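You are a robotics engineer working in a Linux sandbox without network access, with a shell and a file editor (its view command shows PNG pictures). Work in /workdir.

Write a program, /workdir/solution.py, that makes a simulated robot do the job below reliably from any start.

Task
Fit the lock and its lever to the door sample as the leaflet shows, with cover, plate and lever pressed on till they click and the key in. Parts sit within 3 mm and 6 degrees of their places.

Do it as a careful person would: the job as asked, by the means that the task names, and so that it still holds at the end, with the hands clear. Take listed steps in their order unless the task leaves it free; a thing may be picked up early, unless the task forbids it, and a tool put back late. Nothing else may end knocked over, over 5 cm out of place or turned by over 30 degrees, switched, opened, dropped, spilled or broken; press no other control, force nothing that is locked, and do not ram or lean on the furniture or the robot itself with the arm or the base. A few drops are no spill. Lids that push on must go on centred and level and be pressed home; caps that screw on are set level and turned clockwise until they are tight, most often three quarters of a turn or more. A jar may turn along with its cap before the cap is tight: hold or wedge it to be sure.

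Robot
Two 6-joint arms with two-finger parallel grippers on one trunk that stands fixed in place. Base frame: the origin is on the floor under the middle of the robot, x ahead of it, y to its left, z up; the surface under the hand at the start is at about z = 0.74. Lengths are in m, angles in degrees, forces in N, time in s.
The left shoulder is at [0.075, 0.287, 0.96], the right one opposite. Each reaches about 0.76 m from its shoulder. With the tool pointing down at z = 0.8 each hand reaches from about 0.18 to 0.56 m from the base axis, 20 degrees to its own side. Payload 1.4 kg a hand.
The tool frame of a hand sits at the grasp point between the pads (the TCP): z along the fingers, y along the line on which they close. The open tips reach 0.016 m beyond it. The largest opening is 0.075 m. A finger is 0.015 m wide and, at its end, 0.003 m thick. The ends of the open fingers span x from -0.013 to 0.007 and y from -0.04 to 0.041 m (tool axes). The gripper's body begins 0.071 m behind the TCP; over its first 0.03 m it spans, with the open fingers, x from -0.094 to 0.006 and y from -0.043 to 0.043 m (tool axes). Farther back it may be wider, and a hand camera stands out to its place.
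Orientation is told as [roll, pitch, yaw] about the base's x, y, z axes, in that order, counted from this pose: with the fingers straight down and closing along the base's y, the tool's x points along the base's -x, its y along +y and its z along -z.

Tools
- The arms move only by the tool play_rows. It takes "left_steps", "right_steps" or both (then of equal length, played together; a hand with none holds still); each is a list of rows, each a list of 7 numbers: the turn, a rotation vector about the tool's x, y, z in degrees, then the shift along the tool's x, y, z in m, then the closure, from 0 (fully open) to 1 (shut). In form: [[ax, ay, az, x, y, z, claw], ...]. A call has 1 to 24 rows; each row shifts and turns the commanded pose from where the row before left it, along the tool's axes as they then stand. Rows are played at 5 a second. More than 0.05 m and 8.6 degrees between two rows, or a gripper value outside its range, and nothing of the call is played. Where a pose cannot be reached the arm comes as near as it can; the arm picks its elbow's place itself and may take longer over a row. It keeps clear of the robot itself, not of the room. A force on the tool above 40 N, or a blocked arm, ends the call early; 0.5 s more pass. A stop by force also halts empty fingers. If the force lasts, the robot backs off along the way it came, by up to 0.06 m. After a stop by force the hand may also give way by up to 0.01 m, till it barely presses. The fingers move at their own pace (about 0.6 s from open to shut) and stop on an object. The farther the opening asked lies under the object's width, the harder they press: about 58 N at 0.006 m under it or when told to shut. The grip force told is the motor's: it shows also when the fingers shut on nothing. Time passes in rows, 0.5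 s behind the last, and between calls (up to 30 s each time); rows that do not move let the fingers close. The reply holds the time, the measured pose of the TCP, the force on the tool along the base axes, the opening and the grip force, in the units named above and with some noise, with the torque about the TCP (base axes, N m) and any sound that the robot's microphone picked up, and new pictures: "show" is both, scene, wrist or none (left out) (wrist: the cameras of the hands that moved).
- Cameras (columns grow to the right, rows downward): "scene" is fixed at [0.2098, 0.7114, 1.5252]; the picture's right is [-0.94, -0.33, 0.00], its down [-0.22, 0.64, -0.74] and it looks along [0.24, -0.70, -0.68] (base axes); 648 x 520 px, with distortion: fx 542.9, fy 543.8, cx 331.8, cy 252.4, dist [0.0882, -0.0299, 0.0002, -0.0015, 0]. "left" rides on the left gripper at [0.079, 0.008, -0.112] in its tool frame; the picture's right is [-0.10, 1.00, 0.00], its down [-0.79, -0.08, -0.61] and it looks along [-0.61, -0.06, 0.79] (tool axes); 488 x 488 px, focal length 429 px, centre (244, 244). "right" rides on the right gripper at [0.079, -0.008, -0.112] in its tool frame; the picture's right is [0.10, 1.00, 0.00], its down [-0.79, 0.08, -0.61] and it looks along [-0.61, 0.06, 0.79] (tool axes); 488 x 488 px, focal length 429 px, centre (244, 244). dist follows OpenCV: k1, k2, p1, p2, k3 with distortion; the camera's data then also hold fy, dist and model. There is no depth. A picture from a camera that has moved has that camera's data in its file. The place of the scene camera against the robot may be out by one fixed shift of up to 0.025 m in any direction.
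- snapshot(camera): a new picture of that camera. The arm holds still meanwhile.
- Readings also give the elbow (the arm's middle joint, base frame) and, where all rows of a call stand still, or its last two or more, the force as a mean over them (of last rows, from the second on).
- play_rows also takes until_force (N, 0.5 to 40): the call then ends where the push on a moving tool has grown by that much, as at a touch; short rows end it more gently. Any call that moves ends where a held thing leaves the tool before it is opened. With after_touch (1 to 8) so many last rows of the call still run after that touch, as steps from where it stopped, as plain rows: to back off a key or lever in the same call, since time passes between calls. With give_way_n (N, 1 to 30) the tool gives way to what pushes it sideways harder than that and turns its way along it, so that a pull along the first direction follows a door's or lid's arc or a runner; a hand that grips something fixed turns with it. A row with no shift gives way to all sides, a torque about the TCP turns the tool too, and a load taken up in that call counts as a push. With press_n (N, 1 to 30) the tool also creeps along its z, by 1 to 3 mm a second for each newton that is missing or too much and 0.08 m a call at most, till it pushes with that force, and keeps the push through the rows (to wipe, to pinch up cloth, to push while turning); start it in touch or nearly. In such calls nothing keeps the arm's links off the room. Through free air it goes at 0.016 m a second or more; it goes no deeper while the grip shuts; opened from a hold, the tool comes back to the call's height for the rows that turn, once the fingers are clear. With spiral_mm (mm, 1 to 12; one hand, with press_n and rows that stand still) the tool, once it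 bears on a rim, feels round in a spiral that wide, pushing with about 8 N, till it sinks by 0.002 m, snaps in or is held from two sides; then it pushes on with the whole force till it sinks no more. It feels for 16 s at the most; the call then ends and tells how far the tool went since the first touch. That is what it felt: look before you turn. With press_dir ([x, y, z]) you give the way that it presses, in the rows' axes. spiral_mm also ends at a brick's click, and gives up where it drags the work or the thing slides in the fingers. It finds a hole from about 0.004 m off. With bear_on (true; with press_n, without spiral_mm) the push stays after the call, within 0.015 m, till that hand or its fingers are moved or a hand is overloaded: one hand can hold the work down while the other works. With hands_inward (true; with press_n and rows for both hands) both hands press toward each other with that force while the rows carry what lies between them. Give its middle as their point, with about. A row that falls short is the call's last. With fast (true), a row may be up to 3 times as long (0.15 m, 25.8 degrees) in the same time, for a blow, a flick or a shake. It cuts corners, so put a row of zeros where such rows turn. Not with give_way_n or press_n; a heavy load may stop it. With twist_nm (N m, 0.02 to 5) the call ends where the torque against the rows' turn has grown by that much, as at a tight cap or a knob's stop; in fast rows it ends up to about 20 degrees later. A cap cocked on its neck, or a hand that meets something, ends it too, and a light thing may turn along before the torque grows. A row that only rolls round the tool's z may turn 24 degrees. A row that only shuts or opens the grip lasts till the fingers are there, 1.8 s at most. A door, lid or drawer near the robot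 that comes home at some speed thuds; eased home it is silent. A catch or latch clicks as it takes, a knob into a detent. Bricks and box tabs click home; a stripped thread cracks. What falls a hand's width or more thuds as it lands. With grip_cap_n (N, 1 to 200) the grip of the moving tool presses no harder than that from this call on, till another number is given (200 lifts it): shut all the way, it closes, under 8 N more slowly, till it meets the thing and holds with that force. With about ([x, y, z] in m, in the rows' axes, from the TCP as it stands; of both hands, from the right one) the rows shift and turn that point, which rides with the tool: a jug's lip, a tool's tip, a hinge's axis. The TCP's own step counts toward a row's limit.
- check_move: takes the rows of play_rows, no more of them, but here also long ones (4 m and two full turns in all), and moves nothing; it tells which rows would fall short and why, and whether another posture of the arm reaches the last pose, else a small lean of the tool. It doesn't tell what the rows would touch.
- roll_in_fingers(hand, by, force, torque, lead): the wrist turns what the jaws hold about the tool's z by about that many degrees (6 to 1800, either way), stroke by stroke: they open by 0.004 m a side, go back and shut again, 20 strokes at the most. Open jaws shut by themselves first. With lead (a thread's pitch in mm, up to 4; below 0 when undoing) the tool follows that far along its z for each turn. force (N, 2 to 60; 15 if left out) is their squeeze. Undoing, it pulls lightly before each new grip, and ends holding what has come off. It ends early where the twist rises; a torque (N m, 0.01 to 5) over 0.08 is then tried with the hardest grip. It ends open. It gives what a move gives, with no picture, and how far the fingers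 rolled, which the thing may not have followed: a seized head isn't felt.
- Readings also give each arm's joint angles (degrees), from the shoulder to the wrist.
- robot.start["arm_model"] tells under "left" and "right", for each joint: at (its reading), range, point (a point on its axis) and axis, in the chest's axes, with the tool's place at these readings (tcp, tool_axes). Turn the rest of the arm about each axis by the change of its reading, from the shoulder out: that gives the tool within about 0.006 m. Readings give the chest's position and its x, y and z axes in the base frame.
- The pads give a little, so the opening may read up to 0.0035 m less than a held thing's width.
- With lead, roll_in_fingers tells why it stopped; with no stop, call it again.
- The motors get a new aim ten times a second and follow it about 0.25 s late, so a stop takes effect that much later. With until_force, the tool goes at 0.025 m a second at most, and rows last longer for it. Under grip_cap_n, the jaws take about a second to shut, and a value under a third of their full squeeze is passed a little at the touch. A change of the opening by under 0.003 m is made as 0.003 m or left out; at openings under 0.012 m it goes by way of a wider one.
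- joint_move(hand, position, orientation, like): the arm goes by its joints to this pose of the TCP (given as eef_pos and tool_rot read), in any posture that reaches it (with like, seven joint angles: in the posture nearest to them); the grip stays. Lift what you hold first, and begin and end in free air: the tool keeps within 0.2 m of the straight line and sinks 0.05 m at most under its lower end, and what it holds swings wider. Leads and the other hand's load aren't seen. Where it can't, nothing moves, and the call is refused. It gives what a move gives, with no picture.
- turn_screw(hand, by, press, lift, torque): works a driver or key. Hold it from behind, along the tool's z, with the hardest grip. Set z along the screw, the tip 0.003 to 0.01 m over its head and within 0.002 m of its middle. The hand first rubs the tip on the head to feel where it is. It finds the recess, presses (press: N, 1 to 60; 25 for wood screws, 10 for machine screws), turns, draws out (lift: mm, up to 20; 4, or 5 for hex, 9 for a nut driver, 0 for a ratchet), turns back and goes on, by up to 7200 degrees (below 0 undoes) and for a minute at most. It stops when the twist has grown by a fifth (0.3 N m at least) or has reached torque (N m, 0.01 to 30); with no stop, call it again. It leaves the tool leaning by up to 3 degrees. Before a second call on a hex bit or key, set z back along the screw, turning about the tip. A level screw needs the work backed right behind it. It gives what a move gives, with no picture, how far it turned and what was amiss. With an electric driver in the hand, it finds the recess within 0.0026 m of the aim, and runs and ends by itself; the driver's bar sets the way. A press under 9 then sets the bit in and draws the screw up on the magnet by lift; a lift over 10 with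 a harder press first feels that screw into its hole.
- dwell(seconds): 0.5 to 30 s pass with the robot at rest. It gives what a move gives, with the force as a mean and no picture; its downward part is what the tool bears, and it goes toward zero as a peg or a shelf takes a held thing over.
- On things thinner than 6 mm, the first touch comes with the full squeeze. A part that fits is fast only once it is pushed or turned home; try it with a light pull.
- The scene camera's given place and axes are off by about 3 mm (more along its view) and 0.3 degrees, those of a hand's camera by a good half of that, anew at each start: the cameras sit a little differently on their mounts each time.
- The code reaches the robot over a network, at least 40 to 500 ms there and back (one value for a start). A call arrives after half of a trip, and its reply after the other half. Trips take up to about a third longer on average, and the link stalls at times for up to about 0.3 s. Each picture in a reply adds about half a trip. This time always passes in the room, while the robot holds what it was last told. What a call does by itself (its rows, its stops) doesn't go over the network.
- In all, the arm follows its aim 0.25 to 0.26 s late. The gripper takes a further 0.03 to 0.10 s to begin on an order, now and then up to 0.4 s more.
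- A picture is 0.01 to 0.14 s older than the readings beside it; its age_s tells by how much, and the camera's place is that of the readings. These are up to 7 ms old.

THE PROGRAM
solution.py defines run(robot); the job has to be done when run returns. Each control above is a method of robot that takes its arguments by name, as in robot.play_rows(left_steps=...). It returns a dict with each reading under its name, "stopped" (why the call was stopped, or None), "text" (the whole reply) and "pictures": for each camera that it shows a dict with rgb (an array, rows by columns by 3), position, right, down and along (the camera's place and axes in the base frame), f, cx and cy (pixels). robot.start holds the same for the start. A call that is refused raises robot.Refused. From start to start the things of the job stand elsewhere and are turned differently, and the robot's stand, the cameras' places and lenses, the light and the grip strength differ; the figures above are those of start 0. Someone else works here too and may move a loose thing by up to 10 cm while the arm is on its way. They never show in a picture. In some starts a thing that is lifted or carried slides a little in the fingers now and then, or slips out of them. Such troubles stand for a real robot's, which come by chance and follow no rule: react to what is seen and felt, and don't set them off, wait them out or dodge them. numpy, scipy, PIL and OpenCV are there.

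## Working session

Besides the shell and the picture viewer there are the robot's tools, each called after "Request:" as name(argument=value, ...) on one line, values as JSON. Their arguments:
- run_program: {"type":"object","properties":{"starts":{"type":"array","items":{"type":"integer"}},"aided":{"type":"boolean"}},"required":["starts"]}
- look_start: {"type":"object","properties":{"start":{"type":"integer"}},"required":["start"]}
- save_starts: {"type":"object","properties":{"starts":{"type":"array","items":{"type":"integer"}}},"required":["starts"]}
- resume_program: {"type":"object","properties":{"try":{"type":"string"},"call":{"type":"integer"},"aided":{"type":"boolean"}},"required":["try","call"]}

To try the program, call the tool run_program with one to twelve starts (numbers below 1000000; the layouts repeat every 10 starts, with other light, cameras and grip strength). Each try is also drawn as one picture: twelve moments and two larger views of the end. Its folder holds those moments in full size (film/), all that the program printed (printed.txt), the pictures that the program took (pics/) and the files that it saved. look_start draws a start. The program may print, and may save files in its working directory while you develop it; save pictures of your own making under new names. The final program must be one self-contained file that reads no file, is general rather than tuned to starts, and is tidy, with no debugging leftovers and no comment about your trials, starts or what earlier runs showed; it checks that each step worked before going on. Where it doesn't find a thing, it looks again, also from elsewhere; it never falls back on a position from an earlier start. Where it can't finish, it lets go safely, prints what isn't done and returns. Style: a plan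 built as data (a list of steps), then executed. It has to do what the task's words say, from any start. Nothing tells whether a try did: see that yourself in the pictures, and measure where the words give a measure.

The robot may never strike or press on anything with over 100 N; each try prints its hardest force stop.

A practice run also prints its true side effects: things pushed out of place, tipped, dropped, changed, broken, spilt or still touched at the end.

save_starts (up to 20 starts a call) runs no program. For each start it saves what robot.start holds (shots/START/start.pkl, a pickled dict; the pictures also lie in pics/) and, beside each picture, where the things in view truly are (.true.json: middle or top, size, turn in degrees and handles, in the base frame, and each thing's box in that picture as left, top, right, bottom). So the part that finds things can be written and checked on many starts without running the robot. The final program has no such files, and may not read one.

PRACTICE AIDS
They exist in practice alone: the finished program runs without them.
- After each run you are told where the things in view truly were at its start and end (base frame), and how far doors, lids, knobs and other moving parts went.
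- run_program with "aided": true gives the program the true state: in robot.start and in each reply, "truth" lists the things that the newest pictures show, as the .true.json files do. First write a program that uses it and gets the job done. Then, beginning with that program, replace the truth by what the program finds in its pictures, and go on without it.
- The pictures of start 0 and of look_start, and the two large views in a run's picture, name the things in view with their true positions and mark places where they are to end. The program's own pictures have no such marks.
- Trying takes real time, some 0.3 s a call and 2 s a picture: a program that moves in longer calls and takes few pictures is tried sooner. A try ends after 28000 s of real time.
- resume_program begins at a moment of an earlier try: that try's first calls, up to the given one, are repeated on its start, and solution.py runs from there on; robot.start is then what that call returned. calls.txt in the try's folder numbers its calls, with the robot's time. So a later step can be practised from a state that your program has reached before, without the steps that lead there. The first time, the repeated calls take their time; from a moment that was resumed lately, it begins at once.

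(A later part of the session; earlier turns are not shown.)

```bash
cd /workdir && wc -l src/*.py && ls runs | tail -15
```

```text
    92 src/a_geom.py
   193 src/b_shape.py
   229 src/c_models.py
   228 src/d_vision.py
   207 src/e_belief.py
   140 src/f_eyes.py
   323 src/g_arms.py
    97 src/h_parts.py
   278 src/h_search_fallen.py
   223 src/i_search.py
   288 src/j_plan.py
   496 src/k_job.py
    29 src/z_main.py
  2823 total
058_start97
058_start98
058_start99
059_start102
059_start103
059_start104
059_start105
059_start106
059_start107
059_start108
059_start109
059_start110
059_start111
059_start112
059_start113
```

```bash
cd /workdir && cat src/k_job.py
```

```text
# ---------------------------------------------------------------- the job

class Fitter:
    ATTEMPTS = 7

    def __init__(self, robot):
        self.eyes = Eyes(robot.start)
        self.arms = Arms(robot, self.eyes)
        self.lookout = Lookout(self.arms)
        self.planner = Planner(self.arms)
        self.belief = self.eyes.belief
        self.parts, self.strays = parts(), self.planner.strays
        self.grips, self.busy, self.missed = {}, None, set()

    def survey(self, *names):
        self.withdraw()
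        self.lookout.survey(names)

    def withdraw(self):
        for hand in HANDS:
            self.arms.park(hand)

    def give_up(self, refused):
        """Lays down what is held and draws the hands back, as far as that can be done."""
        for step in (self.free_hands, self.withdraw):
            try:
                step()
            except (Setback, refused) as trouble:
                print("Also: %s." % trouble)

    def fit(self, name):
        """Fetches a part and fits it. After a setback the part is searched for, and the step is begun again."""
        part, trouble = self.parts[name], None
        for _ in range(self.ATTEMPTS):
            try:
                if trouble:
                    self.recover(trouble)
                if self.belief.parent[name] != "door":
                    choice = self.fetch(part)
                    mark("held " + name, choice)
                    self.put_in(part, choice)
                return
            except Hopeless:
                raise
            except Setback as setback:
                note("TROUBLE", setback)
                trouble = setback
        raise trouble

    def fetch(self, part):
        """Gets a part into a hand that can fit it. If need be, it or things in its way are stood elsewhere first."""
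        planner, self.busy = self.planner, part.name
        for _ in range(4):
            place = self.belief.place(part.name)
            others = [name for name in planner.loose() if name != part.name]
            choice, unhindered = planner.choose(part, place), planner.choose(part, place, others)
            if choice and choice.cost < unhindered.cost + 12:
                break
            avoid = planner.swept(part, unhindered) if unhindered else []
            name = min(others, key=lambda key: self.arms.room(avoid, planner.placed([key]), False)) if avoid else part.name
            detour = name in planner.loose() and planner.detour(self.parts[name], avoid)
            if not detour:
                break
            self.stand_elsewhere(self.parts[name], detour)
            choice = None
        if choice:
            self.take(part, choice)
            return choice
        relay = planner.relay(part, planner.spare_pickings(part))
        if not relay:
            self.rake(part)
            raise Setback("the %s could not be picked up where it lay" % part.name)
        self.take(part, relay[0])
        choice = self.hand_over(part, relay[0].hand, True)
        return self.hand_over(part, choice.hand, False) if choice.goal is None else choice

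    def put_in(self, part, choice):
        if part.name == "lock":
            self.slide_lock_in(choice.hand)
            self.let_go(choice.hand, "door")
            self.push_lock_home(choice.hand, choice.grip)
        else:
            self.fit_from_above(part, choice.hand, choice.goal)
            self.let_go(choice.hand, "door")
            self.check_seat(part, choice)

    # -- after a setback

    def free_hands(self):
        """Draws empty hands back from their work, and lays down what a hand holds."""
        arms = self.arms
        for hand in HANDS:
            if not arms.held[hand] and not arms.parked(hand):
                with suppress(Setback):
                    arms.draw_back(hand, 0.03)
                    arms.rise(hand, 0.02)
        for hand, name in list(arms.held.items()):
            if name:
                self.draw_out(self.parts[name], hand)
                arms.park(partner(hand))
                choice = self.planner.resting_place(self.parts[name], hand, self.actual_grip(hand))
                if not choice:
                    raise Hopeless("there is no room to lay down the " + name)
                self.set_down(self.parts[name], choice)

    def draw_out(self, part, hand):
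        """Eases the arm and draws a held part straight back, if it is on the way into its seat."""
        arms, belief = self.arms, self.belief
        off = (belief.between("door", part.name)[0] - part.seat)[:3, 3]
        back = part.standoff + 0.008 + off @ part.way
        if back > 0.004 and np.linalg.norm(np.cross(off, part.way)) < 0.02:
            arms.glide(hand, belief.place(hand), rows=4, free=False)
            arms.glide(hand, shifted(belief.place(hand), -back * belief.place("door")[:3, :3] @ part.way), 0.004, free=False)

    def homes(self, part):
        """The poses in the holes of other things into which a part may have fallen back."""
        found = [("door", part.seat @ flat(0, 0, 0, spin)) for spin in part.turns[:1] if not part.snap and part.name != "lock"]
        if part.name in ON_HOLDER:
            found.append(("holder", pose(np.array(ON_HOLDER[part.name][1]) * MM, turn(Y, ON_HOLDER[part.name][2]))))
        return found

    def recover(self, trouble):
        """Frees the hands and finds the part that they were busy with, which may have been set elsewhere or fallen."""
        name, lookout = self.busy, self.lookout
        self.free_hands()
        if isinstance(trouble, Moved):
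            return
        if isinstance(trouble, Missing) and name not in self.missed | lookout.strayed:
            self.missed.add(name)
            if self.belief.parent[name] == "holder":
                return lookout.find_again("holder") or lookout.survey(["holder"])
            if lookout.find_again(name):
                return
        lookout.hunt(name, self.strays[name], self.homes(self.parts[name]))
        mark("found " + name)

    # -- taking and letting go

    def settle(self, hand, aim, tolerance, point=0 * Z, tries=8):
        """Corrects the tool's pose till one of its points is within a tolerance along each of its axes."""
        for _ in range(tries):
            off = inv(aim) @ self.belief.place(hand)
            note("  settle", (carry(off, point) - point) / MM, np.degrees(rotvec(off)))
            if (np.abs(carry(off, point) - point) < tolerance).all() and np.abs(rotvec(off)).max() < np.radians(1.2):
                return True
            self.arms.glide(hand, aim, 0.006)
        return False

    def in_fingers(self, hand, shift_mm, turn_degrees):
        """The doubt about a held thing's pose after it may have slid between the pads."""
        slopes = adjoint(inv(self.belief.local[self.arms.held[hand]]) @ pose(0.008 * Z))
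        return slopes @ spread(np.array([1, 0.2, 1]) * shift_mm, np.array([0.3, 1, 0.3]) * turn_degrees) @ slopes.T

    def look_at_load(self, hand):
        """Looks how a thing sits in the fingers."""
        name, picture = self.arms.held[hand], self.lookout.picture(hand)
        self.eyes.see(picture, name, (spread(0.5, 0.3), self.in_fingers(hand, 2.5, 3), self.in_fingers(hand, 6, 10)))
        if name == "spindle" or name == "rose" and name in self.lookout.strayed:
            self.eyes.see_lookalikes(picture, name)

    def actual_grip(self, hand):
        """The hand's grip as the part now sits in it."""
        grip = copy(self.grips[hand])
        grip.tool = grip.shut = inv(self.belief.local[self.arms.held[hand]])
        return grip

    def grasp(self, part, choice):
        """Brings the fingers round a part by sight and shuts them."""
        arms, belief, name, hand, grip = self.arms, self.belief, part.name, choice.hand, choice.grip
        note("TAKE", name, hand, choice.cost, grip.tool[:3, 2] * 10, grip.width)

        def aim(back=0.0, far=0.0):
            tool = belief.place(name) @ shifted(grip.tool, -back * grip.way) @ pose(-far * Z)
            return arms.within_reach(hand, tool, 10 if back else 0)

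        def watch():
            self.lookout.confirm(hand, name)
            distance, angle = apart(planned, belief.place(name))
            if distance > 0.02 or angle > 12:
                raise Moved("the %s has moved" % name)
        self.busy, planned = name, belief.place(name)
        far = [view for view in ((0.04, 0.06), (0.05, 0.035), (0.065, 0)) if arms.admits(hand, aim(*view), also=arms.other_arm(hand))]
        for view in far[:1] + [(0.028, 0)]:
            arms.claw[hand] = 0.0 if view in far else max(0, 1 - grip.opening / arms.OPEN)
            arms.travel(hand, aim(*view))
            watch()
        arms.glide(hand, aim(0.016), 0.006)
        if grip.opening - grip.width < 0.01:
            self.settle(hand, aim(0.016), grip.tolerance)
            watch()
        arms.glide(hand, aim(0.005), 0.006)
        self.settle(hand, aim(), 1.5 * grip.tolerance)
        watch()
        self.settle(hand, aim(), grip.tolerance)
        arms.idle_bias[hand] = arms.bias[hand]
        if grip.touch:
            arms.glide(hand, aim(-0.001), rows=4, force=-1.5 * arms.up(), point=0.015 * Z)
        off = six_of(inv(grip.tool) @ belief.between(name, hand)[0]) * (1, 0, 1, 1, 1, 1)
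        width = arms.fingers(hand, 0)
        note("closed", width / MM, grip.width / MM, off)
        if not max(grip.width - 0.006, 0.4 * grip.width) < width < grip.width + 0.004:
            arms.fingers(hand, grip.opening)
            raise Missing("the fingers did not close on the %s" % name)
        belief.put(name, hand, inv(grip.shut @ nudge(off)), spread(0.5, 0.8))
        self.eyes.shapes[name], self.grips[hand] = self.strays[name].shape, grip
        arms.held[hand], arms.width[hand] = name, width
        arms.weight[hand] = part.weight, carry(belief.local[name], part.middle)

    def take(self, part, choice):
        arms, belief, hand = self.arms, self.belief, choice.hand
        stands_in_holder = belief.parent[part.name] == "holder"
        on_seat = np.linalg.norm((belief.between("door", part.name)[0] - part.seat)[:2, 3]) < 0.008
        arms.park(partner(hand))
        self.grasp(part, choice)
        if stands_in_holder:
            self.pull_out(part, hand)
        else:
            lift = part.standoff if on_seat else part.lift
            arms.glide(hand, shifted(belief.place(hand), (lift + 0.008) * arms.up()), 0.006)
        self.check_hold(part, hand)

    def check_hold(self, part, hand):
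        """Feels and looks how a part sits in the fingers that now bear it alone."""
        self.arms.weigh(hand, self.arms.weight[hand][1])
        self.belief.loosen(part.name, self.in_fingers(hand, 1.8, 2.5))
        self.look_at_load(hand)
        note("in hand", six_of(inv(self.grips[hand].tool) @ self.belief.between(part.name, hand)[0]), self.arms.weight[hand][0])

    def hand_over(self, part, giver, may_return):
        """Passes a part to the other hand and gives that hand's choice."""
        arms, taker = self.arms, partner(giver)
        for _ in range(3):
            relay = self.planner.relay(part, [Choice(0, giver, self.actual_grip(giver))], may_return)
            if not relay:
                break
            arms.travel(giver, relay[0].goal @ relay[0].grip.tool)
            self.look_at_load(giver)
            if apart(relay[0].grip.tool, self.actual_grip(giver).tool)[1] < 4:
                self.grasp(part, relay[1])
                arms.glide(taker, self.belief.place(taker), rows=3, free=False)
                self.let_go(giver, taker)
                arms.draw_back(giver, 0.06)
                arms.park(giver)
                self.check_hold(part, taker)
                return relay[1]
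        raise Setback("the %s cannot be passed to the other hand" % part.name)

    def pull_out(self, part, hand):
        """Draws a part upright out of the holder, rocking it a little. If the holder comes along, it goes back."""
        arms, belief = self.arms, self.belief
        held, weight = belief.local[part.name], arms.weight[hand]
        place = belief.between("holder", part.name)[0]
        upright = belief.place("holder") @ flat(*place[:3, 3], yaw_of(place))
        for tilt in (0 * Z, -Y, Y, X, -X):
            heights = np.r_[0, 0, np.linspace(0, part.lift + 0.008, 12), part.lift + 0.008]
            rocking = [0.7 * np.array([np.cos(2 * k), np.sin(2 * k), 0]) * (2 < k < 11) + tilt for k in range(len(heights))]
            arms.trace(hand, [upright @ pose(height * Z) @ about(part.tip / MM, rot(np.radians(lean))) @ inv(held)
                              for height, lean in zip(heights, rocking)])
            excess = arms.weigh(hand, weight[1]) - part.weight
            note("excess", excess)
            if excess < 1 or excess < 2.2 and self.eyes.see(arms.picture(hand), "holder"):
                return
            arms.glide(hand, upright @ inv(held), 0.004, free=False)
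            arms.weight[hand] = weight
            arms.glide(hand, upright @ inv(held), rows=4, free=False)
        raise Setback("the %s sticks in the holder" % part.name)

    def let_go(self, hand, parent, wider=0.0):
        """Leaves what a hand holds to a parent: eases the arm, opens the fingers and draws them back."""
        arms, belief, grip = self.arms, self.belief, self.grips[hand]
        way = belief.place(arms.held[hand])[:3, :3] @ grip.way
        arms.release(hand, parent)
        arms.glide(hand, belief.place(hand), rows=4, free=False)
        arms.fingers(hand, grip.opening + wider)
        arms.reach(hand, arms.within_reach(hand, shifted(belief.place(hand), -0.032 * way)), 0.006)

    def set_down(self, part, choice):
        arms, belief, hand, name = self.arms, self.belief, choice.hand, part.name

        def aim(height):
            return belief.place("table") @ shifted(choice.goal, height * Z) @ inv(belief.local[name])
        arms.travel(hand, aim(0.02))
        self.look_at_load(hand)
        self.settle(hand, aim(0.008), 0.002)
        arms.glide(hand, aim(-0.002), 0.002, force=-(2 + part.weight) * Z, point=carry(belief.local[name], part.middle))
        self.let_go(hand, "table", 0.03 if name == "lock" and self.grips[hand] in part.grips else 0.0)

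    def rake(self, part):
        """Pushes a part with the shut fingers to where there is more room."""
        arms, belief, choice = self.arms, self.belief, self.planner.rake(part)
        if not choice:
            raise Hopeless("no hand can bring the %s to its place" % part.name)
        hand, name = choice.hand, part.name
        note("RAKE", name, hand, choice.cost, choice.goal / MM, (belief.place(name) @ choice.grip.tool)[:3, 2] * 10)
        arms.park(partner(hand))
        arms.claw[hand] = 1.0
        for height in (0.04, 0.02):
            arms.travel(hand, shifted(belief.place(name) @ choice.grip.tool, height * Z))
            self.lookout.confirm(hand, name)
        tool, shift = belief.place(name) @ choice.grip.tool, belief.place("table")[:3, :3] @ choice.goal
        self.settle(hand, tool, 0.0015, tries=4)
        arms.glide(hand, shifted(tool, shift + 0.006 * unit(shift)), 0.004, force=0.4 * part.weight * unit(shift))
        note("  raked", (belief.place(hand) - tool)[:3, 3] / MM)
        belief.local[name] = shifted(belief.local[name], choice.goal)
        arms.glide(hand, shifted(belief.place(hand), -0.006 * unit(shift)), rows=4, free=False)
        arms.rise(hand, 0.04)

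    def stand_elsewhere(self, part, choice):
        self.take(part, choice)
        self.set_down(part, choice)
        place = self.belief.local[part.name]
        resting = flat(*place[:2, 3], 0, yaw_of(place)) @ self.eyes.kinds[part.name].resting
        self.belief.put(part.name, "table", resting, spread((3, 3, 0.4), (0.1, 0.1, 3)))
        self.lookout.confirm(choice.hand, part.name)

    # -- the lock

    def lock_tool(self, hand, depth, inset=0.0, rise=0.0, yaw=0.0, pitch=0.0):
        """The tool's pose that puts the lock's leading corner so many millimetres into the mortise."""
        place = shifted(self.parts["lock"].seat, np.array([depth - LOCK_DEPTH, inset, rise]) * MM)
        askew = about(LEADING_CORNER, turn(Z, yaw) @ turn(Y, pitch))
        return self.belief.place("door") @ place @ askew @ inv(self.belief.local["lock"])

    def lock_corner(self):
        """Depth, inset and rise of the lock's leading corner in millimetres."""
        off = inv(self.parts["lock"].seat) @ self.belief.between("door", "lock")[0]
        corner = carry(off, LEADING_CORNER * MM) / MM - LEADING_CORNER + LOCK_DEPTH * X
        note("  corner", corner, np.degrees(rotvec(off)))
        return corner

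    def catch_mortise(self, hand, offset):
        """Sets the lock's leading corner on the door's edge and slides it up or down till it drops in."""
        arms = self.arms
        corner = carry(self.belief.local["lock"], LEADING_CORNER * MM)
        arms.glide(hand, self.lock_tool(hand, 1.5, 5, offset, 3, 3), 0.003, free=False)
        depth, _, rise = self.lock_corner()
        way, strength = -np.sign(rise - offset), 0.0
        for _ in range(12):
            force = np.array([2, 0, way * strength])
            arms.glide(hand, self.lock_tool(hand, depth + 1, 5, offset, 3, 3), force=force, point=corner)
            depth, _, rise = self.lock_corner()
            if depth > 3.5:
                return True
            way, strength = (-way, 0.3) if way * (rise - offset) > 1.5 else (way, strength + 0.4)
        return False

    def slide_lock_in(self, hand):
        """Leads the lock into the mortise, corner first, as far as the fingers can follow."""
        arms = self.arms
        corner, rear = carry(self.belief.local["lock"], np.array([LEADING_CORNER, (24.7, -30, 0)]) * MM)
        arms.travel(hand, self.lock_tool(hand, -12, 5, 25, 3, 3))
        for offset in (0, 0, -1.5, 1.5, 0, -3, 3):
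            for back in (-12, -8):
                self.belief.loosen("lock", spread(0.3, 0.5))
                self.look_at_load(hand)
                arms.glide(hand, self.lock_tool(hand, back, 5, offset, 3, 3), 0.006)
            if not self.catch_mortise(hand, offset):
                continue
            depth = min(self.lock_corner()[0], 6)
            arms.glide(hand, self.lock_tool(hand, depth, -1, 0, 3, 1), rows=4, force=np.array([1.5, -1.5, 0]), point=corner)
            arms.glide(hand, self.lock_tool(hand, 14, -1, 0, 1.5), 0.002, force=np.array([2, -1, 0]), point=corner)
            for push in np.arange(2, 7, 0.5):
                depth = self.lock_corner()[0]
                if depth > 48:
                    return
                arms.glide(hand, self.lock_tool(hand, min(depth + 15, 50)), 0.003, force=push * X, point=rear)
            arms.glide(hand, self.lock_tool(hand, -8), 0.004, force=-X, point=rear)
        raise Setback("the lock does not go into the mortise")

    def push_lock_home(self, hand, grip):
        """Pushes the forend into its recess with the shut fingers."""
        arms, belief, seat = self.arms, self.belief, self.parts["lock"].seat
        tip = max(hand_shape(0.002).cloud, key=lambda corner: grip.tool[0, :3] @ corner)

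        def aim(out, y):
            place = carry(seat, np.array([-55 - out, y, 0]) * MM) - grip.tool[:3, :3] @ tip
            return belief.place("door") @ pose(place, grip.tool[:3, :3])
        arms.fingers(hand, 0.002)
        for y, allowed in ((-30, 1.2), (-45, 1.8), (-12, 2.4), (-30, 3)):
            belief.loosen("lock", spread((2, 0.5, 0.5), 0.3))
            self.lookout.look(hand, "lock")
            out = LOCK_DEPTH - self.lock_corner()[0]
            self.settle(hand, aim(out + 6, y), 0.002)
            arms.glide(hand, aim(out - 2, y), 0.004, free=False)
            arms.glide(hand, aim(0, y), 0.003, force=2.5 * X, point=tip)
            note("  tip", (inv(aim(0, y)) @ belief.place(hand))[:3, 3] / MM)
            arms.glide(hand, aim(0, y), rows=5, force=9 * X, point=tip)
            arms.glide(hand, belief.place(hand), rows=4, force=X, point=tip)
            short = (aim(0, y) - belief.place(hand))[0, 3] / MM
            note("  short", short)
            arms.glide(hand, aim(30, y), 0.006)
            belief.put("lock", "door", shifted(seat, -max(short, 0) * MM * X), spread((2, 0.5, 0.4), 0.2))
            self.lookout.look(hand, "lock")
            if short < allowed and self.lock_corner()[0] > LOCK_DEPTH - 3 - allowed:
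                belief.put("lock", "door", seat, spread(0.3, 0.1))
                return
        raise Hopeless("the lock does not go home")

    # -- the parts that go in from above

    def over_seat(self, part, seat, height, twist=0.0):
        """The tool's pose that holds a part at a height over its seat."""
        place = shifted(seat, height * Z) @ about(part.tip / MM, turn(Z, twist))
        return self.belief.place("door") @ place @ inv(self.belief.local[part.name])

    def off_seat(self, part, seat):
        """How far the part's tip is from its place, along the door's axes."""
        place = self.belief.between("door", part.name)[0]
        off = carry(place, part.tip) - carry(seat, part.tip)
        note("  off", off / MM, np.degrees(rotvec(place @ inv(seat))))
        return off

    def hover(self, part, hand, seat):
        """Brings a part just over where it goes in, by sight."""
        for height in (part.standoff + 0.004, part.standoff, part.catches[0] + 0.004):
            self.look_at_load(hand)
            aim = self.over_seat(part, seat @ part.entry, height)
            self.settle(hand, aim, 0.0015, carry(self.belief.local[part.name], part.tip), 3)

    def hook_on(self, part, hand, seat):
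        """Sets a tilted part on, draws its low end against what it goes over, and levels it."""
        tip, height = carry(self.belief.local[part.name], part.tip), part.catches[0] - 0.0015
        for entry, force in ((part.entry, (0, 0, -1.2)), (part.entry, (0, -2.9, -1.5)), (np.eye(4), (0, -2, -2))):
            self.arms.glide(hand, self.over_seat(part, seat @ entry, height - 0.001), 0.003, 4, force=np.array(force), point=tip)
            height = self.off_seat(part, seat)[2]
        return height < part.catches[0] - 0.0025

    def feel_in(self, part, hand, seat, play):
        """Lowers a part with a light push. Where it catches, it is nudged and twisted about till it sinks."""
        arms = self.arms
        tip = carry(self.belief.local[part.name], part.tip)
        if not part.askew:
            arms.glide(hand, self.over_seat(part, seat, part.catches[0] - 0.0025), 0.002, free=False)
        elif not self.hook_on(part, hand, seat):
            return False
        lowest, stalls, strength = part.catches[0], 0, 0.0
        while stalls < 14:
            *aside, height = self.off_seat(part, seat)
            if np.hypot(*aside) > 0.007 or height < -0.006:
                return False
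            if height < part.snap + 0.0015:
                return True
            if height < lowest - 0.002:
                lowest, stalls, strength = height, 0, 0.0
                goal = max([height - 0.015, -0.002] + [catch - 0.002 for catch in part.catches if catch < height - 0.001])
                arms.glide(hand, self.over_seat(part, seat, goal), 0.003, 3, force=-0.6 * Z, point=tip)
                continue
            stalls += 1
            if stalls == 4:
                self.look_at_load(hand)
            strength = np.clip(strength + (0.35 if np.hypot(*aside) < 0.002 else -0.2), 0, 2.5)
            nudge_way = unit(np.array([np.cos(2.4 * stalls), np.sin(2.4 * stalls)]) - np.divide(aside, 0.0012))
            twist = part.twists * play * min((stalls - 1) / 9, 1) * np.sin(1.9 * stalls)
            force = np.r_[strength * nudge_way, -1.3 - 0.1 * stalls]
            arms.glide(hand, self.over_seat(part, seat, height - 0.001, twist), 0.003, 4, force=force, point=tip)
        return False

    def press(self, part, hand, seat):
        """Bears on a held part. One that has to click gets ever harder shoves till it does."""
        arms, point, clicks = self.arms, self.belief.local[part.name][:3, 3], self.arms.clicks
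        for force in (12, 16, 20, 24, 28, 32, 35) if part.snap else (0,):
            aim = self.over_seat(part, seat, self.off_seat(part, seat)[2] - 0.001)
            arms.glide(hand, aim, rows=4, force=-(8 if part.snap else 3) * arms.up(), point=point)
            if force:
                arms.shove(hand, (8 - force) * arms.up())
                note("  shove", force)
            if arms.clicks > clicks:
                return True
        return not part.snap

    def fit_from_above(self, part, hand, seat):
        arms = self.arms
        arms.travel(hand, self.over_seat(part, seat @ part.entry, part.standoff + 0.012))
        for *aside, play in ((0, 0, 3.5), (0, 0, 6), (-1.2, 0, 9), (1.2, 0, 9), (0, 1.2, 12), (0, -1.2, 12)):
            clicks, aim = arms.clicks, shifted(seat, np.r_[aside, 0] * MM)
            self.hover(part, hand, aim)
            if self.feel_in(part, hand, aim, play) and (part.snap and arms.clicks > clicks or self.press(part, hand, seat)):
                return
            note("AGAIN")
            self.draw_out(part, hand)
            arms.glide(hand, self.over_seat(part, seat @ part.entry, part.standoff + 0.008), 0.004)
            self.belief.loosen(part.name, self.in_fingers(hand, 1.5, 2))
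        raise Setback("the %s does not go in" % part.name)

    def check_seat(self, part, choice):
        """Looks whether a part that was let go sits in its place."""
        self.belief.put(part.name, "door", choice.goal, spread((0.4, 0.4, 1.5), (0.5, 0.5, 2)))
        seen = self.lookout.look(choice.hand, part.name, doubts=(spread(0.5, 0.3), spread((0.5, 0.5, 5), 1)))
        if not seen or self.off_seat(part, choice.goal)[2] > 0.003:
            raise Setback("the %s does not sit in its place" % part.name)


def mark(*what):
    pass
```

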